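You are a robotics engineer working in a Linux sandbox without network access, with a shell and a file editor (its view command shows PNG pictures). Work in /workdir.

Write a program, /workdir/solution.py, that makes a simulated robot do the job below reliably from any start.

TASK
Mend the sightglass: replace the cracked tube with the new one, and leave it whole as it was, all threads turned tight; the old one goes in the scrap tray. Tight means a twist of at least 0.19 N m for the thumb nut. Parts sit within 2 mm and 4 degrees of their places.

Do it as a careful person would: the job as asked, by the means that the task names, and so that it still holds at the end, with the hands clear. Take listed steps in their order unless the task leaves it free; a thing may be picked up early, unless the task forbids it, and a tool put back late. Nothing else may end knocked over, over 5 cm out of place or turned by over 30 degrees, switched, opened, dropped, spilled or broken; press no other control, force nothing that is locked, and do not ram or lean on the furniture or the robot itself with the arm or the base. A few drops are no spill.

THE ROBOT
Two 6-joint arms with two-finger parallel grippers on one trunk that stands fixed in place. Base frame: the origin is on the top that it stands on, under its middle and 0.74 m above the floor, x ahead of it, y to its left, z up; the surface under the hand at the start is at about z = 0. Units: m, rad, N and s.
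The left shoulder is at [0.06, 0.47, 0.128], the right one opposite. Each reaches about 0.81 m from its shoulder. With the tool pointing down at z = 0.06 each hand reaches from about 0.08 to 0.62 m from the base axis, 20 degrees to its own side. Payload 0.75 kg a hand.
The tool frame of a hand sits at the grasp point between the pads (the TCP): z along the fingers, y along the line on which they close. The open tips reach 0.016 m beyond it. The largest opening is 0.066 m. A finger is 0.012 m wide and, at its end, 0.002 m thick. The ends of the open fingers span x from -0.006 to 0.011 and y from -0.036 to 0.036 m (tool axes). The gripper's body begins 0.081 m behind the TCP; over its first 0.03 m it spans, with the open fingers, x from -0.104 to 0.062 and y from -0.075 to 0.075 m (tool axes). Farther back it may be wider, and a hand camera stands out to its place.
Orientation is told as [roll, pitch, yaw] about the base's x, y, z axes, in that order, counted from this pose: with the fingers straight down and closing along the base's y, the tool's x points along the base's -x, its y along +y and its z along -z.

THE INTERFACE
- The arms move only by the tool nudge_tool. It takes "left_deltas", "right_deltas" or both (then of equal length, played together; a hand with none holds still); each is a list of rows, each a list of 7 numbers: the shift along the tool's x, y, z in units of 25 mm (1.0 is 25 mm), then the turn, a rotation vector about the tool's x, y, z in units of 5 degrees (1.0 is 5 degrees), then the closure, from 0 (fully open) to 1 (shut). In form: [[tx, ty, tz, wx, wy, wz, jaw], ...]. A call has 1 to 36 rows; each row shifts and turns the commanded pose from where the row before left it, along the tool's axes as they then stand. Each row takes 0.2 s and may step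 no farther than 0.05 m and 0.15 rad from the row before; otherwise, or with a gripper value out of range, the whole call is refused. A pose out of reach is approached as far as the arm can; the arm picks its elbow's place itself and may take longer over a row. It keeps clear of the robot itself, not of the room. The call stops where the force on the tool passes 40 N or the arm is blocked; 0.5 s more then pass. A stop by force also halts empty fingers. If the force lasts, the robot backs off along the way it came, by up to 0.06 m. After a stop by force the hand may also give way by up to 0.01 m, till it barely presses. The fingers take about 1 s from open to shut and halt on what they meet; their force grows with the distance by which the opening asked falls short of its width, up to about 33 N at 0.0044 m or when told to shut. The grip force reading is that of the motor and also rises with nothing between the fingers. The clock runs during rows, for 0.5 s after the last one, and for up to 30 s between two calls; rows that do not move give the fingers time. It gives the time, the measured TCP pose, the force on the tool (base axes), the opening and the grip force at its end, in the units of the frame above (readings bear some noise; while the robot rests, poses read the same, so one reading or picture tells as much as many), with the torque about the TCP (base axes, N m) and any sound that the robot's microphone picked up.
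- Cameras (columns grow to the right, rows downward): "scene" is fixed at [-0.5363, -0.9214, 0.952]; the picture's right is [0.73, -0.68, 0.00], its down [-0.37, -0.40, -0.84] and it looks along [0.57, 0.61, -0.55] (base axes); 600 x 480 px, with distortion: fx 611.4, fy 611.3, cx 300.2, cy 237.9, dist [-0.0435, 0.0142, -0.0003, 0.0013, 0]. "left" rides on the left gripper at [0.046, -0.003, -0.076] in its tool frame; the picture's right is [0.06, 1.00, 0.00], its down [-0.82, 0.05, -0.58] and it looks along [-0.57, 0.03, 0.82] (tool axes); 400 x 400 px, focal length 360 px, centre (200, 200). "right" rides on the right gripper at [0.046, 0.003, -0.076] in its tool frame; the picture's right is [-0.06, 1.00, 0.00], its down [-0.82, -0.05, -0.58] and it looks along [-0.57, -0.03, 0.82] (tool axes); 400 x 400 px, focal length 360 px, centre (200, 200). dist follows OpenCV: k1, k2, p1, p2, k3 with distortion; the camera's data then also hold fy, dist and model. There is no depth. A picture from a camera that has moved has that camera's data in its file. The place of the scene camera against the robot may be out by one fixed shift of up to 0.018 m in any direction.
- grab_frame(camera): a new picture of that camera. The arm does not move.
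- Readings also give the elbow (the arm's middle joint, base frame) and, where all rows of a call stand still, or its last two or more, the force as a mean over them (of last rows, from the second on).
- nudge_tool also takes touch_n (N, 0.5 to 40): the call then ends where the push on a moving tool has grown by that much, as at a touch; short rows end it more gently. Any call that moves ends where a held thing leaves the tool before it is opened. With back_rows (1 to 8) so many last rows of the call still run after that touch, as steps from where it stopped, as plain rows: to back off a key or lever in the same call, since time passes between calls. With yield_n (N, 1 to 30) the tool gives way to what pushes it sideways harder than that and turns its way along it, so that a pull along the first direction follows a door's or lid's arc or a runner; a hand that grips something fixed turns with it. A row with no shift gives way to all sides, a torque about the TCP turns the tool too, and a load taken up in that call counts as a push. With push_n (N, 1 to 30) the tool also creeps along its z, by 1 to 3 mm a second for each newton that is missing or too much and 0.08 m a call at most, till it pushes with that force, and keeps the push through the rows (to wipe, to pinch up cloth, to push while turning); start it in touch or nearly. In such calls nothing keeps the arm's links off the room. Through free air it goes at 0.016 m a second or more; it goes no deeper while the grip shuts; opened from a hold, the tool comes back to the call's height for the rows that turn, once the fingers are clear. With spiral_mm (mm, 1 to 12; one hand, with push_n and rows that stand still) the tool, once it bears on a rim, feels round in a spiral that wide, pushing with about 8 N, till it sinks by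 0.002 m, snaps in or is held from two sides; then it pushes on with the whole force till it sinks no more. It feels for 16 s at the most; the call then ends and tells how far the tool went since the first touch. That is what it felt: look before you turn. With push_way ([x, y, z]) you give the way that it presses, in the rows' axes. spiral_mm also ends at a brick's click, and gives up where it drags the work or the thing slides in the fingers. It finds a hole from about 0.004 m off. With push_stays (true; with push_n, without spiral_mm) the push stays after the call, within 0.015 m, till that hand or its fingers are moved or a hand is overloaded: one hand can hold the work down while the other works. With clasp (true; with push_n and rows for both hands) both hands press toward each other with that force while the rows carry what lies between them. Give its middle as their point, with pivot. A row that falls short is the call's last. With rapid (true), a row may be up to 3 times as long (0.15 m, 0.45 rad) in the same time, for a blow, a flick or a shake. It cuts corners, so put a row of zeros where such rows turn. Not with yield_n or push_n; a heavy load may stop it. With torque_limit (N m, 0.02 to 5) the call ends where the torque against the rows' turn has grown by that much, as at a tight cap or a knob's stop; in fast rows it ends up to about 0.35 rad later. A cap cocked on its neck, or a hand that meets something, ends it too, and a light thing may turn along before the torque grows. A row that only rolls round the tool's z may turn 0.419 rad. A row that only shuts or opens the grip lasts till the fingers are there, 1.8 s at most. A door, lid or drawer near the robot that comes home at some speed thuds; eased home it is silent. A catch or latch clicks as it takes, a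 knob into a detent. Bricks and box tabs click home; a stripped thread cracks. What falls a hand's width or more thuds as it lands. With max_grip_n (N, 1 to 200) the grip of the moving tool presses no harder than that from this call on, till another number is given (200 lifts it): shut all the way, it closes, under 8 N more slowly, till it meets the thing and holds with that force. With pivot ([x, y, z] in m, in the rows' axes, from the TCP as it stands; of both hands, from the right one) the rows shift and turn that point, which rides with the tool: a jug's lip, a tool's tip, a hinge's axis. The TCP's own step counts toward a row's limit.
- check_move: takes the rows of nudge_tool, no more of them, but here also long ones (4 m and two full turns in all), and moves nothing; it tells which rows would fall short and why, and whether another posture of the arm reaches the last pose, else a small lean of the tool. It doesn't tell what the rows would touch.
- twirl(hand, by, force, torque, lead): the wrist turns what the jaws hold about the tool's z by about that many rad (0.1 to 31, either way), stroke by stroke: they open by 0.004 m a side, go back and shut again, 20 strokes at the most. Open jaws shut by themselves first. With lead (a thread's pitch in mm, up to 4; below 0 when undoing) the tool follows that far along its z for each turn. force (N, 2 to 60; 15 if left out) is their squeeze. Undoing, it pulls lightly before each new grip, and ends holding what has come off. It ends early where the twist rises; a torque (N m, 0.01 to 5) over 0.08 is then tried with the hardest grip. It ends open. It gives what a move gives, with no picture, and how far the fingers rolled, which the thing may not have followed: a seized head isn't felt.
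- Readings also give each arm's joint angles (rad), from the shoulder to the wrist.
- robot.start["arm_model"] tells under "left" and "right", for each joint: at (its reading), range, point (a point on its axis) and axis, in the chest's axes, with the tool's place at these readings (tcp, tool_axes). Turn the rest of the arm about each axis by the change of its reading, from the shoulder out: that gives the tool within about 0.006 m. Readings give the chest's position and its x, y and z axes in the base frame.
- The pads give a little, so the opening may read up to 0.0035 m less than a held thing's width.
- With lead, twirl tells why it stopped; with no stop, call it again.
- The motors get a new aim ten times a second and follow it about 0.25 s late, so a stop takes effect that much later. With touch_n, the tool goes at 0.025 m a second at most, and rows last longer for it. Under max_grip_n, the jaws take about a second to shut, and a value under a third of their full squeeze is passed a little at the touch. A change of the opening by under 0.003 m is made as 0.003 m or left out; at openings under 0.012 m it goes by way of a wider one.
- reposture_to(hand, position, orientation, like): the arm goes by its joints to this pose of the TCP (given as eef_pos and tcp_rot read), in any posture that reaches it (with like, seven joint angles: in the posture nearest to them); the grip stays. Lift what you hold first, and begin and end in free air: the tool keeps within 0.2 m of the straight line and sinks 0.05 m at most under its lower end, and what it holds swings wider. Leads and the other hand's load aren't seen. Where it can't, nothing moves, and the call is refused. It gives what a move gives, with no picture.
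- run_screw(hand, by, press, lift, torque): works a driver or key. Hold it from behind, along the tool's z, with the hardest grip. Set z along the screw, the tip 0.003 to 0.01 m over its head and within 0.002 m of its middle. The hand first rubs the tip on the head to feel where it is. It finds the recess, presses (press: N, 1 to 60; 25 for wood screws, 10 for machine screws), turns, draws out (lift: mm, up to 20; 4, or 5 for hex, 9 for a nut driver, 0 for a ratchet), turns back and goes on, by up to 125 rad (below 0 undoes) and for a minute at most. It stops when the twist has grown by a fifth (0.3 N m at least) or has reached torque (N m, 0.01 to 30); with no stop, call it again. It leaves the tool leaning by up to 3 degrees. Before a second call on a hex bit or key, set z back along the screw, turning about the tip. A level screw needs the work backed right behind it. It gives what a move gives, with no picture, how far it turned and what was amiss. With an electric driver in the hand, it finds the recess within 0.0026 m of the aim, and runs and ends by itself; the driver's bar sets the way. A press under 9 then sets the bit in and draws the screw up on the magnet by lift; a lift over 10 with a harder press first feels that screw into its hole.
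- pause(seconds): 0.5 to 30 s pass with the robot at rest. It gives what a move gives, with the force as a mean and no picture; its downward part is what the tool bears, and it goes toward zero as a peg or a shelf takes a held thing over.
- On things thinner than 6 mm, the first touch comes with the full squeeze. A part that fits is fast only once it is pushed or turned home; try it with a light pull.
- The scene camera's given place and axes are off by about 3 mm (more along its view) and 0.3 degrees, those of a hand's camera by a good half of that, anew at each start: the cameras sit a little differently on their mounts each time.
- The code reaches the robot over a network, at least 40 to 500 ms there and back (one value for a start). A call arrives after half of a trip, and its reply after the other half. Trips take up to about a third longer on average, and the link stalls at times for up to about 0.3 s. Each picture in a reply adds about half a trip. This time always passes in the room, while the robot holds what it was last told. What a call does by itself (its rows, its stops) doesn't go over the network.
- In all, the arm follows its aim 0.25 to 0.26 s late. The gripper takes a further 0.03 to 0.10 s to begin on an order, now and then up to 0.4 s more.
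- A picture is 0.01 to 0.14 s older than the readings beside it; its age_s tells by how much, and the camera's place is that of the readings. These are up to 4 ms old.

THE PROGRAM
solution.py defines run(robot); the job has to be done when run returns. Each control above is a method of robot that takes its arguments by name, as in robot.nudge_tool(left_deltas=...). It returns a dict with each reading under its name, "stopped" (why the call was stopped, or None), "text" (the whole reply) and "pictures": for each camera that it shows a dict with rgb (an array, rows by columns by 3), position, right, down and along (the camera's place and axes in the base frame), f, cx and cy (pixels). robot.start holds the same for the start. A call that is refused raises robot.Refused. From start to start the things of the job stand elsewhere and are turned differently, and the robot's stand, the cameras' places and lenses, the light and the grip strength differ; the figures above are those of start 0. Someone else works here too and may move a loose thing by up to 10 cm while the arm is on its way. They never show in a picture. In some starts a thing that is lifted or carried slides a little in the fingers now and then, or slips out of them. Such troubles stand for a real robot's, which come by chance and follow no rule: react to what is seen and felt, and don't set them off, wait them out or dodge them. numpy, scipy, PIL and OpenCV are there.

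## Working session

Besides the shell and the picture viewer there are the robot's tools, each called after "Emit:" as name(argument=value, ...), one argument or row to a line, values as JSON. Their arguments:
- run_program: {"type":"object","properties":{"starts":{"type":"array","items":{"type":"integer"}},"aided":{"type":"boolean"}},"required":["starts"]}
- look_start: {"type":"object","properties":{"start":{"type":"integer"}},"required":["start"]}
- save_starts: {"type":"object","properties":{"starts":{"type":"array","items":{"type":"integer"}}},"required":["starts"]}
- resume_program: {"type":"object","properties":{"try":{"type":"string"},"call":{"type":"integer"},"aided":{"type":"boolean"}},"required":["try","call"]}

Start 0 reads:
t: 0.0
left_eef_pos: [0.2775, 0.2199, 0.3337]
left_tcp_rot: [0.005, 0.007, -0.002]
left_contact_force: [0.1, 0.3, -0.1]
left_ft_torque: [-0.03, 0.02, 0.0]
left_width: 0.0661
left_grasp_force: 0.1
left_joint angles: [0.853, -0.026, 0.0, 1.243, 0.002, 1.934, 0.852]
left_elbow: [0.0941, 0.431, 0.429]
right_eef_pos: [0.3006, -0.4699, 0.3263]
right_tcp_rot: [-0.002, 0.007, 0.003]
right_contact_force: [-0.7, -0.5, 1.4]
right_ft_torque: [0.01, 0.02, 0.02]
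right_width: 0.0661
right_grasp_force: 0.0
right_joint angles: [0.002, -0.335, 0.0, 1.583, -0.002, 1.901, -0.002]
right_elbow: [0.017, -0.4701, 0.431]
chest position: [-0.0001, -0.0002, 0.1282]
chest axes: [[1.0, 0.0, 0.0], [0.0, 1.0, 0.0], [0.0, 0.0, 1.0]]
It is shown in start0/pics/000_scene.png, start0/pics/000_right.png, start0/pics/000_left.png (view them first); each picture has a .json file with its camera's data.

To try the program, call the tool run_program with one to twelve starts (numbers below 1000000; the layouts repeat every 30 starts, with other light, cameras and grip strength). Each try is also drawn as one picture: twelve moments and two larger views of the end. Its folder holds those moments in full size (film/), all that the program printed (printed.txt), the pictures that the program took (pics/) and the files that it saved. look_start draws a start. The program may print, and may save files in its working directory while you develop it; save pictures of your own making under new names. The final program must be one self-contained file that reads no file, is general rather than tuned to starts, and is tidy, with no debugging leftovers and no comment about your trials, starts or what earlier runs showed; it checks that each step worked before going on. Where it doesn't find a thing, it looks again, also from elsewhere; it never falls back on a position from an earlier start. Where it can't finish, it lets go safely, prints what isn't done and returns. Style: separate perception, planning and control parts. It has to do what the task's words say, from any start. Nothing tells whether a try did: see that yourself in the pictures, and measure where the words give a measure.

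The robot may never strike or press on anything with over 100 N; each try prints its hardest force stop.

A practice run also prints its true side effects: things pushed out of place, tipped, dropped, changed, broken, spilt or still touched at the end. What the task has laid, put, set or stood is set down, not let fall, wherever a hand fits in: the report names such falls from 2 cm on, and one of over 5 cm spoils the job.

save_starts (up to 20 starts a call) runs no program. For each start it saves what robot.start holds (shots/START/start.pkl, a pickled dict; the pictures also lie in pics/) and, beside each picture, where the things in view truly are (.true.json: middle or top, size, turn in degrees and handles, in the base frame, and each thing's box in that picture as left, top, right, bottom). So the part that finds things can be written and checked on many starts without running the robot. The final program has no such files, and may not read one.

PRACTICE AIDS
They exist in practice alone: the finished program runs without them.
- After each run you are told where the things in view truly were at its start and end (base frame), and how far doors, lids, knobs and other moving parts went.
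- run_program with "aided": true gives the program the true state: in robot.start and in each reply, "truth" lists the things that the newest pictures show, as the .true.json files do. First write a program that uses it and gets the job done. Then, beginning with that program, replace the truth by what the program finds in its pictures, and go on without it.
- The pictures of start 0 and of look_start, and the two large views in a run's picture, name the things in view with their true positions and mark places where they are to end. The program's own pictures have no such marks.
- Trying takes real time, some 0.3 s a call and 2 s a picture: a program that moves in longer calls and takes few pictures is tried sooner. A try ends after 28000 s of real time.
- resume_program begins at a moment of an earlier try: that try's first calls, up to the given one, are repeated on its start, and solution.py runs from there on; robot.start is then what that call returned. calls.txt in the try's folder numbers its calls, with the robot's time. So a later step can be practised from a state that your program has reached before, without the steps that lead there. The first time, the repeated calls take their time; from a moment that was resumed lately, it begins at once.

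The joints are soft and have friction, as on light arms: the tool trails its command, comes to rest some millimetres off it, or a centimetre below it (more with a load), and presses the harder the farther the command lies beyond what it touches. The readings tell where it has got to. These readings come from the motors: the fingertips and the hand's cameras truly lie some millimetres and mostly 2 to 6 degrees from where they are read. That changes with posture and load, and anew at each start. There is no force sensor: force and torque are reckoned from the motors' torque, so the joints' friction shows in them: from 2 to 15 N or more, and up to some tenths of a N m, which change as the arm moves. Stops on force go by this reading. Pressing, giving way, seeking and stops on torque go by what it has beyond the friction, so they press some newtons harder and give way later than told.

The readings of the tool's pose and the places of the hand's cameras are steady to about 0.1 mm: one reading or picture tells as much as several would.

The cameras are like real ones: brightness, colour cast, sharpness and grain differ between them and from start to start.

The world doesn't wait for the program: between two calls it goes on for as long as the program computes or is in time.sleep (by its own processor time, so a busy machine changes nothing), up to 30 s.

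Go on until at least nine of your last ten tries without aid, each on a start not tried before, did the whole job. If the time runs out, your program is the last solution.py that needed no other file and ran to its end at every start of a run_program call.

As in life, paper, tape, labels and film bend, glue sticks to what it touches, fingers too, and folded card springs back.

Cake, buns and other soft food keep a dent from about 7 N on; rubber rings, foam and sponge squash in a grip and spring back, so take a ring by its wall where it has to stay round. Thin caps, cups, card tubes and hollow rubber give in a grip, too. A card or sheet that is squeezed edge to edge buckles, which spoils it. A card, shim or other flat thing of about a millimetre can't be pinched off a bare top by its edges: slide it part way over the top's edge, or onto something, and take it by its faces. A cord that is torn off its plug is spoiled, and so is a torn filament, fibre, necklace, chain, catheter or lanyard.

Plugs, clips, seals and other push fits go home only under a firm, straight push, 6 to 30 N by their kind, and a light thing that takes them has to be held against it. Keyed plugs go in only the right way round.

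```bash
cd /workdir; ls -laR . | head -50; cat start0/pics/*.json; nproc; free -g; python3 -c "import cv2, scipy, numpy; print(cv2.__version__, scipy.__version__, numpy.__version__)"
```

```text
.:
total 16
drwxr-xr-x  4 agent agent 4096 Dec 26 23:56 .
drwxr-xr-x 22 root  root  4096 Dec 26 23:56 ..
drwxr-xr-x  2 agent agent 4096 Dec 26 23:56 pics
drwxr-xr-x  3 agent agent 4096 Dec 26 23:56 start0

./pics:
total 8
drwxr-xr-x 2 agent agent 4096 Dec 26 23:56 .
drwxr-xr-x 4 agent agent 4096 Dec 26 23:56 ..

./start0:
total 12
drwxr-xr-x 3 agent agent 4096 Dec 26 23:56 .
drwxr-xr-x 4 agent agent 4096 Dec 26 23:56 ..
drwxr-xr-x 2 agent agent 4096 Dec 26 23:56 pics

./start0/pics:
total 836
drwxr-xr-x 2 agent agent   4096 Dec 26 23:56 .
drwxr-xr-x 3 agent agent   4096 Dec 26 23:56 ..
-rw-r--r-- 1 agent agent    196 Jan  1  1970 000_left.json
-rw-r--r-- 1 agent agent 210918 Jan  1  1970 000_left.png
-rw-r--r-- 1 agent agent    197 Jan  1  1970 000_right.json
-rw-r--r-- 1 agent agent 178970 Jan  1  1970 000_right.png
-rw-r--r-- 1 agent agent    277 Jan  1  1970 000_scene.json
-rw-r--r-- 1 agent agent 440641 Jan  1  1970 000_scene.png
{"position": [0.2312, 0.2174, 0.4099], "right": [-0.058, 0.9983, 0.0045], "down": [0.8206, 0.0451, 0.5697], "along": [0.5685, 0.0367, -0.8219], "f": 360.3, "cx": 200.0, "cy": 200.0, "age_s": 0.08}{"position": [0.2548, -0.4667, 0.4022], "right": [0.0559, 0.9984, -0.003], "down": [0.8205, -0.0442, 0.57], "along": [0.569, -0.0343, -0.8216], "f": 360.3, "cx": 200.0, "cy": 200.0, "age_s": 0.085}{"position": [-0.5363, -0.9214, 0.952], "right": [0.7326, -0.6806, 0.0], "down": [-0.3711, -0.3995, -0.8383], "along": [0.5706, 0.6141, -0.5453], "f": 611.4, "cx": 300.2, "cy": 237.9, "fy": 611.3, "dist": [-0.0435, 0.0142, -0.0003, 0.0013, 0], "model": "radial", "age_s":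 0.08}2
               total        used        free      shared  buff/cache   available
Mem:               3           0           3           0           0           3
Swap:              0           0           0
4.12.0 1.16.1 2.3.5
```

View /workdir/start0/pics/000_scene.png

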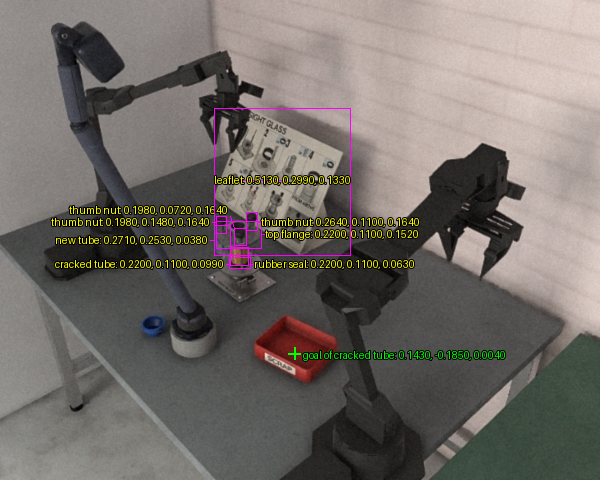

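View /workdir/start0/pics/000_right.png

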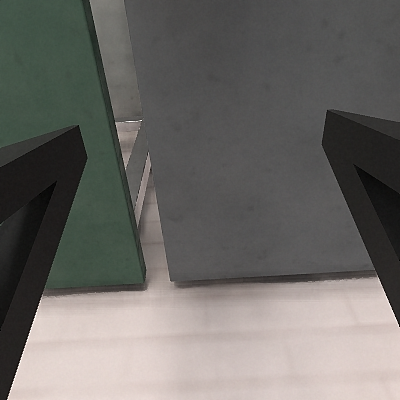

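View /workdir/start0/pics/000_left.png

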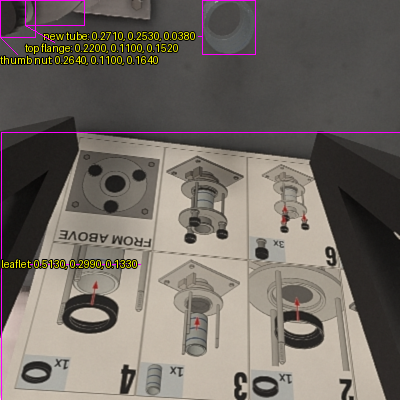

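Emit:
save_starts(
  starts=[0,1,2,3,4,5,6,7,8,9,10,11,12,13,14,15,16,17,18,19],
)

```text
shots/0: start.pkl, pics/000_scene.true.json, pics/000_right.true.json, pics/000_left.true.json
shots/1: start.pkl, pics/000_scene.true.json, pics/000_right.true.json, pics/000_left.true.json
shots/2: start.pkl, pics/000_scene.true.json, pics/000_right.true.json, pics/000_left.true.json
shots/3: start.pkl, pics/000_scene.true.json, pics/000_right.true.json, pics/000_left.true.json
shots/4: start.pkl, pics/000_scene.true.json, pics/000_right.true.json, pics/000_left.true.json
shots/5: start.pkl, pics/000_scene.true.json, pics/000_right.true.json, pics/000_left.true.json
shots/6: start.pkl, pics/000_scene.true.json, pics/000_right.true.json, pics/000_left.true.json
shots/7: start.pkl, pics/000_scene.true.json, pics/000_right.true.json, pics/000_left.true.json
shots/8: start.pkl, pics/000_scene.true.json, pics/000_right.true.json, pics/000_left.true.json
shots/9: start.pkl, pics/000_scene.true.json, pics/000_right.true.json, pics/000_left.true.json
shots/10: start.pkl, pics/000_scene.true.json, pics/000_right.true.json, pics/000_left.true.json
shots/11: start.pkl, pics/000_scene.true.json, pics/000_right.true.json, pics/000_left.true.json
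shots/12: start.pkl, pics/000_scene.true.json, pics/000_right.true.json, pics/000_left.true.json
shots/13: start.pkl, pics/000_scene.true.json, pics/000_right.true.json, pics/000_left.true.json
shots/14: start.pkl, pics/000_scene.true.json, pics/000_right.true.json, pics/000_left.true.json
shots/15: start.pkl, pics/000_scene.true.json, pics/000_right.true.json, pics/000_left.true.json
shots/16: start.pkl, pics/000_scene.true.json, pics/000_right.true.json, pics/000_left.true.json
shots/17: start.pkl, pics/000_scene.true.json, pics/000_right.true.json, pics/000_left.true.json
shots/18: start.pkl, pics/000_scene.true.json, pics/000_right.true.json, pics/000_left.true.json
shots/19: start.pkl, pics/000_scene.true.json, pics/000_right.true.json, pics/000_left.true.json
```

Emit:
look_start(
  start=1,
)

```text
t: 0.0
left_eef_pos: [0.3026, 0.29, 0.3331]
left_tcp_rot: [0.005, 0.007, -0.002]
left_contact_force: [0.3, 0.3, -0.2]
left_ft_torque: [0.04, 0.01, 0.02]
left_width: 0.0661
left_grasp_force: 0.0
left_joint angles: [0.639, -0.127, 0.0, 1.36, 0.0, 1.92, 0.637]
left_elbow: [0.0769, 0.4582, 0.433]
right_eef_pos: [0.3007, -0.4696, 0.3258]
right_tcp_rot: [-0.002, 0.007, -0.002]
right_contact_force: [-0.2, -0.3, 0.4]
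right_ft_torque: [0.0, 0.05, -0.01]
right_width: 0.0661
right_grasp_force: 0.0
right_joint angles: [0.002, -0.335, 0.0, 1.585, -0.002, 1.901, 0.002]
right_elbow: [0.0181, -0.47, 0.4309]
chest position: [-0.0, -0.0, 0.1279]
chest axes: [[1.0, 0.0, 0.0], [0.0, 1.0, 0.0], [0.0, 0.0, 1.0]]
pictures: runs/002_start1/pics/000_scene.png, runs/002_start1/pics/000_right.png, runs/002_start1/pics/000_left.png
```

```bash
cd /workdir; python3 -c "
import json,pickle
print(json.dumps(json.load(open('shots/0/pics/000_scene.true.json'))))
print(json.dumps(json.load(open('shots/0/pics/000_left.true.json'))))
s=pickle.load(open('shots/0/start.pkl','rb'))
for k,v in s.items():
    if k=='pictures':
        for c,p in v.items(): print(c,{a:(b if a!='rgb' else b.shape) for a,b in p.items()})
    else: print(k,repr(v))
"; ls shots/0/pics
```

```text
{"time_s": 0.0, "things": [{"name": "rubber seal", "centre": [0.22, 0.11, 0.063], "size": [0.05, 0.05, 0.011], "yaw": -90.0, "tilt": 0, "foot_top_z": [0.058, 0.069], "box": [229, 257, 250, 268]}, {"name": "new tube", "centre": [0.271, 0.253, 0.038], "size": [0.044, 0.044, 0.076], "yaw": 127.0, "tilt": 0, "foot_top_z": [0.0, 0.076], "box": [214, 225, 230, 255]}, {"name": "top flange", "centre": [0.22, 0.11, 0.152], "size": [0.104, 0.104, 0.033], "yaw": -90.0, "tilt": 0, "foot_top_z": [0.136, 0.169], "box": [216, 221, 261, 248]}, {"name": "thumb nut", "centre": [0.264, 0.11, 0.164], "size": [0.026, 0.026, 0.036], "yaw": -90.0, "tilt": 0, "foot_top_z": [0.146, 0.182], "box": [246, 212, 257, 230]}, {"name": "thumb nut", "centre": [0.198, 0.148, 0.164], "size": [0.026, 0.026, 0.036], "yaw": -90.0, "tilt": 0, "foot_top_z": [0.146, 0.182], "box": [216, 216, 226, 233]}, {"name": "thumb nut", "centre": [0.198, 0.072, 0.164], "size": [0.026, 0.026, 0.036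], "yaw": -90.0, "tilt": 0, "foot_top_z": [0.146, 0.182], "box": [234, 228, 246, 245]}, {"name": "cracked tube", "centre": [0.22, 0.11, 0.099], "size": [0.044, 0.044, 0.076], "yaw": -90.0, "tilt": 0, "foot_top_z": [0.061, 0.137], "box": [230, 247, 248, 265]}, {"name": "scrap tray", "top": [0.143, -0.185, 0.004], "size": [0.144, 0.114], "yaw": -78.0}, {"name": "leaflet", "centre": [0.513, 0.299, 0.133], "size": [0.42, 0.193, 0.265], "yaw": -92.0, "tilt": 0, "foot_top_z": [0.0, 0.265], "box": [214, 108, 350, 255]}]}
{"time_s": 0.0, "things": [{"name": "rubber seal", "centre": [0.22, 0.11, 0.063], "size": [0.05, 0.05, 0.011], "yaw": -90.0, "tilt": 0, "foot_top_z": [0.058, 0.069]}, {"name": "new tube", "centre": [0.271, 0.253, 0.038], "size": [0.044, 0.044, 0.076], "yaw": 127.0, "tilt": 0, "foot_top_z": [0.0, 0.076], "box": [202, 0, 255, 54]}, {"name": "top flange", "centre": [0.22, 0.11, 0.152], "size": [0.104, 0.104, 0.033], "yaw": -90.0, "tilt": 0, "foot_top_z": [0.136, 0.169], "box": [25, 0, 84, 25]}, {"name": "thumb nut", "centre": [0.264, 0.11, 0.164], "size": [0.026, 0.026, 0.036], "yaw": -90.0, "tilt": 0, "foot_top_z": [0.146, 0.182], "box": [0, 0, 35, 37]}, {"name": "thumb nut", "centre": [0.198, 0.148, 0.164], "size": [0.026, 0.026, 0.036], "yaw": -90.0, "tilt": 0, "foot_top_z": [0.146, 0.182]}, {"name": "thumb nut", "centre": [0.198, 0.072, 0.164], "size": [0.026, 0.026, 0.036], "yaw": -90.0, "tilt": 0, "foot_top_z": [0.146, 0.182]}, {"name": "cracked tube", "centre": [0.22, 0.11, 0.099], "size": [0.044, 0.044, 0.076], "yaw": -90.0, "tilt": 0, "foot_top_z": [0.061, 0.137]}, {"name": "scrap tray", "top": [0.143, -0.185, 0.004], "size": [0.144, 0.114], "yaw": -78.0}, {"name": "leaflet", "centre": [0.513, 0.299, 0.133], "size": [0.42, 0.193, 0.265], "yaw": -92.0, "tilt":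 0, "foot_top_z": [0.0, 0.265], "box": [1, 132, 400, 400]}]}
stopped None
text 't: 0.0\nleft_eef_pos: [0.2775, 0.2199, 0.3337]\nleft_tcp_rot: [0.005, 0.007, -0.002]\nleft_contact_force: [0.1, 0.3, -0.1]\nleft_ft_torque: [-0.03, 0.02, 0.0]\nleft_width: 0.0661\nleft_grasp_force: 0.1\nleft_joint angles: [0.853, -0.026, 0.0, 1.243, 0.002, 1.934, 0.852]\nleft_elbow: [0.0941, 0.431, 0.429]\nright_eef_pos: [0.3006, -0.4699, 0.3263]\nright_tcp_rot: [-0.002, 0.007, 0.003]\nright_contact_force: [-0.7, -0.5, 1.4]\nright_ft_torque: [0.01, 0.02, 0.02]\nright_width: 0.0661\nright_grasp_force: 0.0\nright_joint angles: [0.002, -0.335, 0.0, 1.583, -0.002, 1.901, -0.002]\nright_elbow: [0.017, -0.4701, 0.431]\nchest position: [-0.0001, -0.0002, 0.1282]\nchest axes: [[1.0, 0.0, 0.0], [0.0, 1.0, 0.0], [0.0, 0.0, 1.0]]'
t 0.0
left_eef_pos [0.2775, 0.2199, 0.3337]
left_tcp_rot [0.005, 0.007, -0.002]
left_contact_force [0.1, 0.3, -0.1]
left_ft_torque [-0.03, 0.02, 0.0]
left_width 0.0661
left_grasp_force 0.1
left_joint angles [0.853, -0.026, 0.0, 1.243, 0.002, 1.934, 0.852]
left_elbow [0.0941, 0.431, 0.429]
right_eef_pos [0.3006, -0.4699, 0.3263]
right_tcp_rot [-0.002, 0.007, 0.003]
right_contact_force [-0.7, -0.5, 1.4]
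right_ft_torque [0.01, 0.02, 0.02]
right_width 0.0661
right_grasp_force 0.0
right_joint angles [0.002, -0.335, 0.0, 1.583, -0.002, 1.901, -0.002]
right_elbow [0.017, -0.4701, 0.431]
chest position [-0.0001, -0.0002, 0.1282]
chest axes [[1.0, 0.0, 0.0], [0.0, 1.0, 0.0], [0.0, 0.0, 1.0]]
scene {'position': array([-0.5363, -0.9214,  0.952 ]), 'right': array([ 0.7326, -0.6806,  0.    ]), 'down': array([-0.3711, -0.3995, -0.8383]), 'along': array([ 0.5706,  0.6141, -0.5453]), 'f': 611.4, 'cx': 300.2, 'cy': 237.9, 'fy': 611.3, 'dist': array([-0.0435,  0.0142, -0.0003,  0.0013,  0.    ]), 'model': 'radial', 'age_s': 0.08, 'rgb': (480, 600, 3)}
right {'position': array([ 0.2548, -0.4667,  0.4022]), 'right': array([ 0.0559,  0.9984, -0.003 ]), 'down': array([ 0.8205, -0.0442,  0.57  ]), 'along': array([ 0.569 , -0.0343, -0.8216]), 'f': 360.3, 'cx': 200.0, 'cy': 200.0, 'age_s': 0.085, 'rgb': (400, 400, 3)}
left {'position': array([0.2312, 0.2174, 0.4099]), 'right': array([-0.058 ,  0.9983,  0.0045]), 'down': array([0.8206, 0.0451, 0.5697]), 'along': array([ 0.5685,  0.0367, -0.8219]), 'f': 360.3, 'cx': 200.0, 'cy': 200.0, 'age_s': 0.08, 'rgb': (400, 400, 3)}
arm_model {'left': {'at': [0.85382, -0.02583, 0.0, 1.24337, 0.00227, 1.93313, 0.85155], 'range': [[-3.05433, 3.05433], [-1.81514, 1.22173], [0.0, 0.0], [0.03491, 3.10669], [-3.05433, 3.05433], [-1.8326, 2.19911], [-3.05433, 3.05433]], 'point': [[0.06, 0.47, -0.048], [0.06, 0.47, 0.0], [0.06, 0.47, 0.0], [0.094, 0.431, 0.3015], [0.2173, 0.2895, 0.3707], [0.279, 0.2188, 0.4052], [0.2782, 0.2194, 0.3005]], 'axis': [[0.0, 0.0, -1.0], [0.7538, 0.6571, 0.0], [0.0, 0.0, 0.0], [0.7538, 0.6571, 0.0], [-0.6165, 0.7073, -0.3459], [0.7544, 0.6565, -0.0022], [0.0077, -0.0055, 1.0]], 'slides': [False, False, False, False, False, False, False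], 'tcp': [0.2775, 0.2199, 0.2055], 'tool_axes': [[-1.0, 0.0024, 0.0069], [0.0024, 1.0, 0.0055], [-0.0069, 0.0055, -1.0]]}, 'right': {'at': [0.00175, -0.33563, 0.0, 1.58354, -0.0014, 1.90084, -0.00262], 'range': [[-3.05433, 3.05433], [-1.81514, 1.22173], [0.0, 0.0], [0.03491, 3.10669], [-3.05433, 3.05433], [-1.8326, 2.19911], [-3.05433, 3.05433]], 'point': [[0.06, -0.47, -0.048], [0.06, -0.47, 0.0], [0.06, -0.47, 0.0], [0.0174, -0.4701, 0.3029], [0.2071, -0.4697, 0.3664], [0.3019, -0.4696, 0.3981], [0.3012, -0.4697, 0.2933]], 'axis': [[0.0, 0.0, 1.0], [-0.0017, 1.0, 0.0], [0.0, 0.0, 0.0], [-0.0017, 1.0, 0.0], [0.9483, 0.0016, 0.3173], [-0.0013, 1.0, -0.0013], [-0.0073, -0.0013, -1.0]], 'slides': [False, False, False, False, False, False, False], 'tcp': [0.3005, -0.4699, 0.1983], 'tool_axes': [[-1.0, -0.003, 0.0065], [-0.003, 1.0, -0.0013], [-0.0065, -0.0013, -1.0]]}}
000_left.json
000_left.png
000_left.true.json
000_right.json
000_right.png
000_right.true.json
000_scene.json
000_scene.png
000_scene.true.json
```

Emit:
save_starts(
  starts=[20,21,22,23,24,25,26,27,28,29],
)

```text
shots/20: start.pkl, pics/000_scene.true.json, pics/000_right.true.json, pics/000_left.true.json
shots/21: start.pkl, pics/000_scene.true.json, pics/000_right.true.json, pics/000_left.true.json
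shots/22: start.pkl, pics/000_scene.true.json, pics/000_right.true.json, pics/000_left.true.json
shots/23: start.pkl, pics/000_scene.true.json, pics/000_right.true.json, pics/000_left.true.json
shots/24: start.pkl, pics/000_scene.true.json, pics/000_right.true.json, pics/000_left.true.json
shots/25: start.pkl, pics/000_scene.true.json, pics/000_right.true.json, pics/000_left.true.json
shots/26: start.pkl, pics/000_scene.true.json, pics/000_right.true.json, pics/000_left.true.json
shots/27: start.pkl, pics/000_scene.true.json, pics/000_right.true.json, pics/000_left.true.json
shots/28: start.pkl, pics/000_scene.true.json, pics/000_right.true.json, pics/000_left.true.json
shots/29: start.pkl, pics/000_scene.true.json, pics/000_right.true.json, pics/000_left.true.json
```

View /workdir/runs/002_start1/pics/000_scene.png

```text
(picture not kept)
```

```bash
cd /workdir; cat > tools_list.py <<'E'
import json,pickle,numpy as np
for s in range(30):
    T=json.load(open(f'shots/{s}/pics/000_scene.true.json'))['things']
    st=pickle.load(open(f'shots/{s}/start.pkl','rb'))
    c=st['pictures']['scene']
    print(s,'cam',np.round(c['position'],2),c['f'],c['rgb'].shape,'L',st['left_eef_pos'],'R',st['right_eef_pos'], 'sh',st['arm_model']['left']['point'][1],st['chest position'])
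    for t in T:
        print('    ',t['name'],t.get('centre',t.get('top')),t['size'],t['yaw'], '' if 'box' in t else 'nobox')
E
python3 tools_list.py | grep -v "^     thumb" | head -220
```

```text
0 cam [-0.54 -0.92  0.95] 611.4 (480, 600, 3) L [0.2775, 0.2199, 0.3337] R [0.3006, -0.4699, 0.3263] sh [0.06, 0.47, 0.0] [-0.0001, -0.0002, 0.1282]
     rubber seal [0.22, 0.11, 0.063] [0.05, 0.05, 0.011] -90.0 
     new tube [0.271, 0.253, 0.038] [0.044, 0.044, 0.076] 127.0 
     top flange [0.22, 0.11, 0.152] [0.104, 0.104, 0.033] -90.0 
     cracked tube [0.22, 0.11, 0.099] [0.044, 0.044, 0.076] -90.0 
     scrap tray [0.143, -0.185, 0.004] [0.144, 0.114] -78.0 nobox
     leaflet [0.513, 0.299, 0.133] [0.42, 0.193, 0.265] -92.0 
1 cam [-0.14  0.14  1.13] 588.8 (480, 600, 3) L [0.3026, 0.29, 0.3331] R [0.3007, -0.4696, 0.3258] sh [0.06, 0.47, 0.0] [-0.0, -0.0, 0.1279]
     new tube [0.276, 0.314, 0.038] [0.044, 0.044, 0.076] -121.0 
     top flange [0.22, 0.11, 0.152] [0.104, 0.104, 0.033] -90.0 
     cracked tube [0.22, 0.11, 0.099] [0.044, 0.044, 0.076] -90.0 
     scrap tray [0.287, -0.086, 0.004] [0.144, 0.114] -70.0 nobox
     leaflet [0.488, 0.256, 0.133] [0.42, 0.193, 0.265] -89.0 
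2 cam [-0.15  0.15  1.11] 582.7 (480, 600, 3) L [0.3037, 0.2886, 0.3601] R [0.3002, -0.4699, 0.3263] sh [0.06, 0.47, 0.0] [0.0002, 0.0, 0.128]
     new tube [0.177, 0.252, 0.038] [0.044, 0.044, 0.076] 138.0 
     top flange [0.17, 0.11, 0.152] [0.104, 0.104, 0.033] -90.0 
     cracked tube [0.17, 0.11, 0.099] [0.044, 0.044, 0.076] -90.0 
     scrap tray [0.119, -0.193, 0.004] [0.144, 0.114] -103.0 nobox
     leaflet [0.454, 0.189, 0.133] [0.42, 0.193, 0.265] -87.0 
3 cam [-0.15 -0.01  1.18] 445.8 (480, 600, 3) L [0.2778, 0.2208, 0.3332] R [0.3004, -0.47, 0.3264] sh [0.06, 0.47, 0.0] [0.0001, 0.0001, 0.128]
     new tube [0.051, 0.316, 0.038] [0.044, 0.044, 0.076] 94.0 
     top flange [0.17, 0.11, 0.152] [0.104, 0.104, 0.033] -90.0 
     cracked tube [0.17, 0.11, 0.099] [0.044, 0.044, 0.076] -90.0 
     scrap tray [0.336, -0.1, 0.004] [0.144, 0.114] -111.0 nobox
     leaflet [0.422, 0.431, 0.133] [0.42, 0.193, 0.265] -75.0 
4 cam [-0.15  0.18  1.13] 538.9 (480, 600, 3) L [0.271, 0.229, 0.3331] R [0.3005, -0.4701, 0.3263] sh [0.06, 0.47, 0.0] [0.0, 0.0, 0.1279]
     new tube [0.033, 0.313, 0.038] [0.044, 0.044, 0.076] 145.0 
     top flange [0.17, 0.11, 0.152] [0.104, 0.104, 0.033] -90.0 
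     cracked tube [0.17, 0.11, 0.099] [0.044, 0.044, 0.076] -90.0 
     scrap tray [0.26, -0.135, 0.004] [0.144, 0.114] -85.0 nobox
     leaflet [0.424, 0.314, 0.133] [0.42, 0.193, 0.265] -77.0 
5 cam [-0.17  0.15  1.14] 512.7 (480, 600, 3) L [0.2837, 0.2129, 0.3332] R [0.3004, -0.47, 0.3267] sh [0.06, 0.47, 0.0] [0.0, 0.0, 0.128]
     new tube [0.015, 0.102, 0.038] [0.044, 0.044, 0.076] 33.0 
     top flange [0.17, 0.11, 0.152] [0.104, 0.104, 0.033] -90.0 
     cracked tube [0.17, 0.11, 0.099] [0.044, 0.044, 0.076] -90.0 
     scrap tray [0.198, -0.226, 0.004] [0.144, 0.114] -66.0 nobox
     leaflet [0.453, 0.317, 0.133] [0.42, 0.193, 0.265] -81.0 
     scrap tray [0.198, -0.226, 0.02] [0.15, 0.12, 0.04] -66.0 
6 cam [-0.29 -0.54  1.  ] 518.4 (480, 600, 3) L [0.2741, 0.415, 0.3582] R [0.3002, -0.4701, 0.3262] sh [0.06, 0.47, 0.0] [0.0001, 0.0001, 0.128]
     rubber seal [0.12, 0.11, 0.063] [0.05, 0.05, 0.011] -90.0 
     new tube [0.13, 0.277, 0.038] [0.044, 0.044, 0.076] -169.0 
     top flange [0.12, 0.11, 0.152] [0.104, 0.104, 0.033] -90.0 
     cracked tube [0.12, 0.11, 0.099] [0.044, 0.044, 0.076] -90.0 
     scrap tray [0.013, -0.22, 0.004] [0.144, 0.114] -106.0 nobox
     leaflet [0.433, 0.25, 0.133] [0.42, 0.193, 0.265] -88.0 
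7 cam [-0.07  0.02  1.1 ] 571.5 (480, 600, 3) L [0.289, 0.2059, 0.3332] R [0.3004, -0.4699, 0.3266] sh [0.06, 0.47, 0.0] [0.0001, -0.0001, 0.128]
     new tube [0.082, 0.327, 0.038] [0.044, 0.044, 0.076] -100.0 
     top flange [0.17, 0.11, 0.152] [0.104, 0.104, 0.033] -90.0 
     cracked tube [0.17, 0.11, 0.099] [0.044, 0.044, 0.076] -90.0 
     scrap tray [0.293, -0.226, 0.004] [0.144, 0.114] -91.0 nobox
     leaflet [0.477, 0.177, 0.133] [0.42, 0.193, 0.265] -80.0 
     scrap tray [0.293, -0.226, 0.02] [0.15, 0.12, 0.04] -91.0 
8 cam [-0.1   0.02  1.16] 573.8 (480, 600, 3) L [0.268, 0.2317, 0.3334] R [0.3002, -0.4699, 0.3262] sh [0.06, 0.47, 0.0] [-0.0001, -0.0001, 0.1281]
     new tube [0.337, 0.201, 0.038] [0.044, 0.044, 0.076] -148.0 
     top flange [0.17, 0.11, 0.152] [0.104, 0.104, 0.033] -90.0 
     cracked tube [0.17, 0.11, 0.099] [0.044, 0.044, 0.076] -90.0 
     scrap tray [0.267, -0.105, 0.004] [0.144, 0.114] -116.0 nobox
     leaflet [0.509, 0.208, 0.133] [0.42, 0.193, 0.265] -91.0 
9 cam [-0.56 -0.86  0.99] 611.4 (480, 600, 3) L [0.3125, 0.2791, 0.3337] R [0.3007, -0.47, 0.3262] sh [0.06, 0.47, 0.0] [0.0, 0.0001, 0.1281]
     rubber seal [0.17, 0.11, 0.063] [0.05, 0.05, 0.011] -90.0 
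     new tube [0.264, 0.258, 0.038] [0.044, 0.044, 0.076] 98.0 
     top flange [0.17, 0.11, 0.152] [0.104, 0.104, 0.033] -90.0 
     cracked tube [0.17, 0.11, 0.099] [0.044, 0.044, 0.076] -90.0 
     scrap tray [0.294, -0.101, 0.004] [0.144, 0.114] -118.0 nobox
     leaflet [0.437, 0.353, 0.133] [0.42, 0.193, 0.265] -95.0 
10 cam [-0.18  0.11  1.12] 590.6 (480, 600, 3) L [0.2709, 0.1043, 0.3322] R [0.2769, -0.0868, 0.3312] sh [0.06, 0.47, 0.0] [-0.0, -0.0001, 0.1279]
     new tube [0.166, 0.231, 0.038] [0.044, 0.044, 0.076] 153.0 
     top flange [0.17, 0.06, 0.152] [0.104, 0.104, 0.033] -90.0 
     cracked tube [0.17, 0.06, 0.099] [0.044, 0.044, 0.076] -90.0 
     scrap tray [0.083, -0.248, 0.004] [0.144, 0.114] -77.0 nobox
     leaflet [0.398, 0.253, 0.133] [0.42, 0.193, 0.265] -95.0 
     scrap tray [0.083, -0.248, 0.02] [0.15, 0.12, 0.04] -77.0 
11 cam [-0.15  0.09  1.21] 471.4 (480, 600, 3) L [0.2922, 0.3003, 0.3334] R [0.3005, -0.4702, 0.3262] sh [0.06, 0.47, 0.0] [-0.0, 0.0, 0.1279]
     new tube [0.122, 0.29, 0.038] [0.044, 0.044, 0.076] 110.0 
     top flange [0.17, 0.11, 0.152] [0.104, 0.104, 0.033] -90.0 
     cracked tube [0.17, 0.11, 0.099] [0.044, 0.044, 0.076] -90.0 
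     scrap tray [0.247, -0.11, 0.004] [0.144, 0.114] -72.0 nobox
     leaflet [0.494, 0.353, 0.133] [0.42, 0.193, 0.265] -96.0 
12 cam [-0.14  0.15  1.1 ] 598.5 (480, 600, 3) L [0.2853, 0.2108, 0.3331] R [0.3004, -0.4702, 0.326] sh [0.06, 0.47, 0.0] [0.0001, -0.0, 0.1279]
     new tube [0.177, 0.243, 0.038] [0.044, 0.044, 0.076] 141.0 
     top flange [0.17, 0.11, 0.152] [0.104, 0.104, 0.033] -90.0 
     cracked tube [0.17, 0.11, 0.099] [0.044, 0.044, 0.076] -90.0 
     scrap tray [0.325, -0.191, 0.004] [0.144, 0.114] -52.0 nobox
     leaflet [0.402, 0.268, 0.133] [0.42, 0.193, 0.265] -82.0 
     scrap tray [0.325, -0.191, 0.02] [0.15, 0.12, 0.04] -52.0 
13 cam [-0.36  0.72  0.85] 599.0 (480, 600, 3) L [0.2703, 0.2301, 0.3332] R [0.3001, -0.4699, 0.326] sh [0.06, 0.47, 0.0] [0.0001, 0.0001, 0.128]
     rubber seal [0.17, 0.11, 0.063] [0.05, 0.05, 0.011] -90.0 
     new tube [0.054, 0.109, 0.038] [0.044, 0.044, 0.076] 137.0 
     top flange [0.17, 0.11, 0.152] [0.104, 0.104, 0.033] -90.0 
     cracked tube [0.17, 0.11, 0.099] [0.044, 0.044, 0.076] -90.0 
     scrap tray [0.212, -0.172, 0.004] [0.144, 0.114] -71.0 nobox
     leaflet [0.374, 0.402, 0.133] [0.42, 0.193, 0.265] -96.0 
     scrap tray [0.212, -0.172, 0.02] [0.15, 0.12, 0.04] -71.0 
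14 cam [-0.13  0.15  1.08] 611.4 (480, 600, 3) L [0.2773, 0.2213, 0.3327] R [0.3002, -0.4701, 0.3261] sh [0.06, 0.47, 0.0] [0.0001, -0.0001, 0.128]
     new tube [0.132, 0.231, 0.038] [0.044, 0.044, 0.076] -91.0 
     top flange [0.17, 0.11, 0.152] [0.104, 0.104, 0.033] -90.0 
     cracked tube [0.17, 0.11, 0.099] [0.044, 0.044, 0.076] -90.0 
     scrap tray [0.3, -0.199, 0.004] [0.144, 0.114] -69.0 nobox
     leaflet [0.435, 0.189, 0.133] [0.42, 0.193, 0.265] -83.0 
     scrap tray [0.3, -0.199, 0.02] [0.15, 0.12, 0.04] -69.0 
15 cam [-1.06 -0.68  1.33] 611.4 (480, 600, 3) L [0.3104, 0.2812, 0.3565] R [0.3003, -0.4697, 0.3266] sh [0.06, 0.47, 0.0] [-0.0, -0.0, 0.128]
     rubber seal [0.17, 0.11, 0.063] [0.05, 0.05, 0.011] -90.0 
     new tube [0.248, 0.438, 0.038] [0.044, 0.044, 0.076] 176.0 
     top flange [0.17, 0.11, 0.152] [0.104, 0.104, 0.033] -90.0 
     cracked tube [0.17, 0.11, 0.099] [0.044, 0.044, 0.076] -90.0 
     scrap tray [0.086, -0.194, 0.004] [0.144, 0.114] -64.0 nobox
     leaflet [0.437, 0.276, 0.133] [0.42, 0.193, 0.265] -108.0 
16 cam [-0.09  0.15  1.11] 611.4 (480, 600, 3) L [0.276, 0.0914, 0.3321] R [0.2894, -0.2047, 0.3335] sh [0.06, 0.47, 0.0] [-0.0001, 0.0001, 0.1279]
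     new tube [0.324, 0.223, 0.038] [0.044, 0.044, 0.076] -162.0 
     top flange [0.17, 0.01, 0.152] [0.104, 0.104, 0.033] -90.0 
     cracked tube [0.17, 0.01, 0.099] [0.044, 0.044, 0.076] -90.0 
     scrap tray [0.135, -0.196, 0.004] [0.144, 0.114] -61.0 nobox
     scrap tray [0.135, -0.196, 0.02] [0.15, 0.12, 0.04] -61.0 
     leaflet [0.478, 0.268, 0.133] [0.42, 0.193, 0.265] -88.0 
17 cam [-0.2   0.06  1.1 ] 498.4 (480, 600, 3) L [0.2903, 0.3021, 0.3334] R [0.3009, -0.47, 0.3258] sh [0.06, 0.47, 0.0] [-0.0001, -0.0001, 0.1281]
     new tube [0.189, 0.287, 0.038] [0.044, 0.044, 0.076] -165.0 
     top flange [0.17, 0.11, 0.152] [0.104, 0.104, 0.033] -90.0 
     cracked tube [0.17, 0.11, 0.099] [0.044, 0.044, 0.076] -90.0 
     scrap tray [0.324, -0.083, 0.004] [0.144, 0.114] -74.0 nobox
     leaflet [0.365, 0.287, 0.133] [0.42, 0.193, 0.265] -84.0 
18 cam [-0.38 -0.87  1.09] 611.4 (480, 600, 3) L [0.2834, 0.3083, 0.334] R [0.3004, -0.4701, 0.326] sh [0.06, 0.47, 0.0] [-0.0, -0.0001, 0.1282]
     rubber seal [0.12, 0.11, 0.063] [0.05, 0.05, 0.011] -90.0 
     new tube [0.065, 0.303, 0.038] [0.044, 0.044, 0.076] 127.0 
     top flange [0.12, 0.11, 0.152] [0.104, 0.104, 0.033] -90.0 
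     cracked tube [0.12, 0.11, 0.099] [0.044, 0.044, 0.076] -90.0 
     scrap tray [0.261, -0.081, 0.004] [0.144, 0.114] -124.0 nobox
     leaflet [0.375, 0.312, 0.133] [0.42, 0.193, 0.265] -75.0 
19 cam [-0.18 -0.25  1.16] 497.6 (480, 600, 3) L [0.2693, 0.2308, 0.3339] R [0.3003, -0.47, 0.3295] sh [0.06, 0.47, 0.0] [-0.0001, -0.0002, 0.1279]
     new tube [0.18, 0.397, 0.038] [0.044, 0.044, 0.076] 94.0 
     top flange [0.17, 0.11, 0.152] [0.104, 0.104, 0.033] -90.0 
     cracked tube [0.17, 0.11, 0.099] [0.044, 0.044, 0.076] -90.0 
     scrap tray [0.129, -0.194, 0.004] [0.144, 0.114] -79.0 nobox
     leaflet [0.38, 0.432, 0.133] [0.42, 0.193, 0.265] -79.0 
20 cam [-0.35  0.37  0.93] 560.2 (480, 600, 3) L [0.2996, 0.2927, 0.3334] R [0.3002, -0.4697, 0.3268] sh [0.06, 0.47, 0.0] [-0.0, -0.0001, 0.128]
     rubber seal [0.17, 0.11, 0.063] [0.05, 0.05, 0.011] -90.0 
     new tube [0.194, 0.357, 0.038] [0.044, 0.044, 0.076] 37.0 
     top flange [0.17, 0.11, 0.152] [0.104, 0.104, 0.033] -90.0 
     cracked tube [0.17, 0.11, 0.099] [0.044, 0.044, 0.076] -90.0 
     scrap tray [0.219, -0.233, 0.004] [0.144, 0.114] -76.0 nobox
     leaflet [0.42, 0.268, 0.133] [0.42, 0.193, 0.265] -80.0 
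     scrap tray [0.219, -0.233, 0.02] [0.15, 0.12, 0.04] -76.0 
21 cam [-0.21  0.16  1.14] 577.2 (480, 600, 3) L [0.2842, 0.3079, 0.3341] R [0.3002, -0.4701, 0.3267] sh [0.06, 0.47, 0.0] [-0.0, -0.0, 0.1281]
     new tube [0.166, 0.247, 0.038] [0.044, 0.044, 0.076] -177.0 
     top flange [0.17, 0.11, 0.152] [0.104, 0.104, 0.033] -90.0 
     cracked tube [0.17, 0.11, 0.099] [0.044, 0.044, 0.076] -90.0 
     scrap tray [0.261, -0.157, 0.004] [0.144, 0.114] -57.0 nobox
     leaflet [0.405, 0.292, 0.133] [0.42, 0.193, 0.265] -97.0 
     scrap tray [0.261, -0.157, 0.02] [0.15, 0.12, 0.04] -57.0 
22 cam [-1.18 -1.03  0.62] 611.4 (480, 600, 3) L [0.2713, 0.2284, 0.3339] R [0.3006, -0.47, 0.3257] sh [0.06, 0.47, 0.0] [0.0, 0.0002, 0.128]
     rubber seal [0.17, 0.11, 0.063] [0.05, 0.05, 0.011] -90.0 
     new tube [-0.006, 0.256, 0.038] [0.044, 0.044, 0.076] -114.0 
     top flange [0.17, 0.11, 0.152] [0.104, 0.104, 0.033] -90.0 
     cracked tube [0.17, 0.11, 0.099] [0.044, 0.044, 0.076] -90.0 
     leaflet [0.413, 0.362, 0.133] [0.42, 0.193, 0.265] -96.0 
     scrap tray [0.317, -0.196, 0.02] [0.15, 0.12, 0.04] -51.0 
23 cam [-0.46  0.64  0.74] 529.0 (480, 600, 3) L [0.3055, 0.2863, 0.3334] R [0.3003, -0.4699, 0.3262] sh [0.06, 0.47, 0.0] [0.0, -0.0, 0.128]
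     rubber seal [0.17, 0.11, 0.063] [0.05, 0.05, 0.011] -90.0 
     new tube [0.233, 0.245, 0.038] [0.044, 0.044, 0.076] -115.0 
     top flange [0.17, 0.11, 0.152] [0.104, 0.104, 0.033] -90.0 
     cracked tube [0.17, 0.11, 0.099] [0.044, 0.044, 0.076] -90.0 
     scrap tray [0.148, -0.211, 0.004] [0.144, 0.114] -86.0 nobox
     leaflet [0.406, 0.325, 0.133] [0.42, 0.193, 0.265] -90.0 
     scrap tray [0.148, -0.211, 0.02] [0.15, 0.12, 0.04] -86.0 
24 cam [-0.28  0.24  1.47] 611.4 (480, 600, 3) L [0.2737, 0.0985, 0.3317] R [0.3006, -0.47, 0.3259] sh [0.06, 0.47, 0.0] [0.0, -0.0, 0.128]
     new tube [0.327, 0.037, 0.038] [0.044, 0.044, 0.076] -118.0 
     top flange [0.17, 0.06, 0.152] [0.104, 0.104, 0.033] -90.0 
     cracked tube [0.17, 0.06, 0.099] [0.044, 0.044, 0.076] -90.0 
     scrap tray [0.326, -0.267, 0.004] [0.144, 0.114] -113.0 nobox
     scrap tray [0.326, -0.267, 0.02] [0.15, 0.12, 0.04] -113.0 
     leaflet [0.471, 0.311, 0.133] [0.42, 0.193, 0.265] -86.0 
25 cam [-0.3  -0.6   0.85] 552.2 (480, 600, 3) L [0.2684, 0.2322, 0.3331] R [0.3002, -0.4698, 0.3261] sh [0.06, 0.47, 0.0] [-0.0001, 0.0, 0.128]
     rubber seal [0.22, 0.11, 0.063] [0.05, 0.05, 0.011] -90.0 
     new tube [0.292, 0.306, 0.038] [0.044, 0.044, 0.076] 10.0 
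     top flange [0.22, 0.11, 0.152] [0.104, 0.104, 0.033] -90.0 
     cracked tube [0.22, 0.11, 0.099] [0.044, 0.044, 0.076] -90.0 
     scrap tray [0.213, -0.079, 0.004] [0.144, 0.114] -85.0 nobox
     leaflet [0.503, 0.311, 0.133] [0.42, 0.193, 0.265] -85.0 
26 cam [-0.12 -0.24  1.14] 601.1 (480, 600, 3) L [0.2926, 0.2001, 0.3326] R [0.3008, -0.4701, 0.3264] sh [0.06, 0.47, 0.0] [-0.0, -0.0002, 0.128]
     new tube [0.128, 0.221, 0.038] [0.044, 0.044, 0.076] -178.0 
     top flange [0.12, 0.06, 0.152] [0.104, 0.104, 0.033] -90.0 
     cracked tube [0.12, 0.06, 0.099] [0.044, 0.044, 0.076] -90.0 
     scrap tray [0.197, -0.144, 0.004] [0.144, 0.114] -94.0 nobox
     leaflet [0.346, 0.306, 0.133] [0.42, 0.193, 0.265] -76.0 
27 cam [-0.17 -0.01  1.48] 611.4 (480, 600, 3) L [0.2937, 0.1982, 0.3328] R [0.3004, -0.47, 0.3266] sh [0.06, 0.47, 0.0] [0.0001, -0.0001, 0.1281]
     new tube [0.288, 0.275, 0.038] [0.044, 0.044, 0.076] 146.0 
     top flange [0.22, 0.11, 0.152] [0.104, 0.104, 0.033] -90.0 
     cracked tube [0.22, 0.11, 0.099] [0.044, 0.044, 0.076] -90.0 
     scrap tray [0.246, -0.216, 0.004] [0.144, 0.114] -123.0 nobox
     leaflet [0.506, 0.252, 0.133] [0.42, 0.193, 0.265] -81.0 
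     scrap tray [0.246, -0.216, 0.02] [0.15, 0.12, 0.04] -123.0 
28 cam [-0.29  0.02  1.47] 611.4 (480, 600, 3) L [0.2745, 0.2243, 0.3334] R [0.3005, -0.4699, 0.3263] sh [0.06, 0.47, 0.0] [0.0002, 0.0002, 0.1279]
     new tube [0.183, 0.305, 0.038] [0.044, 0.044, 0.076] -12.0 
     top flange [0.17, 0.11, 0.152] [0.104, 0.104, 0.033] -90.0 
     cracked tube [0.17, 0.11, 0.099] [0.044, 0.044, 0.076] -90.0 
     scrap tray [0.252, -0.155, 0.004] [0.144, 0.114] -124.0 nobox
     leaflet [0.463, 0.228, 0.133] [0.42, 0.193, 0.265] -92.0 
     scrap tray [0.252, -0.155, 0.02] [0.15, 0.12, 0.04] -124.0 
29 cam [-0.09 -0.2   1.14] 480.7 (480, 600, 3) L [0.3138, 0.2779, 0.3331] R [0.3005, -0.4699, 0.3263] sh [0.06, 0.47, 0.0] [-0.0001, -0.0, 0.128]
     new tube [0.21, 0.479, 0.038] [0.044, 0.044, 0.076] -43.0 
     top flange [0.17, 0.11, 0.152] [0.104, 0.104, 0.033] -90.0 
     cracked tube [0.17, 0.11, 0.099] [0.044, 0.044, 0.076] -90.0 
     scrap tray [0.158, -0.096, 0.004] [0.144, 0.114] -116.0 nobox
     leaflet [0.445, 0.289, 0.133] [0.42, 0.193, 0.265] -74.0 
```

```bash
cd /workdir; python3 -c "
import pickle,numpy as np
from PIL import Image
for k in range(0,30,6):
    ims=[pickle.load(open(f'shots/{s}/start.pkl','rb'))['pictures']['scene']['rgb'] for s in range(k,k+6)]
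    W=Image.new('RGB',(1800,960))
    for i,im in enumerate(ims): W.paste(Image.fromarray(im),((i%3)*600,(i//3)*480))
    W.save(f'pics/m{k}.png')
"
```

```text
(no output)
```

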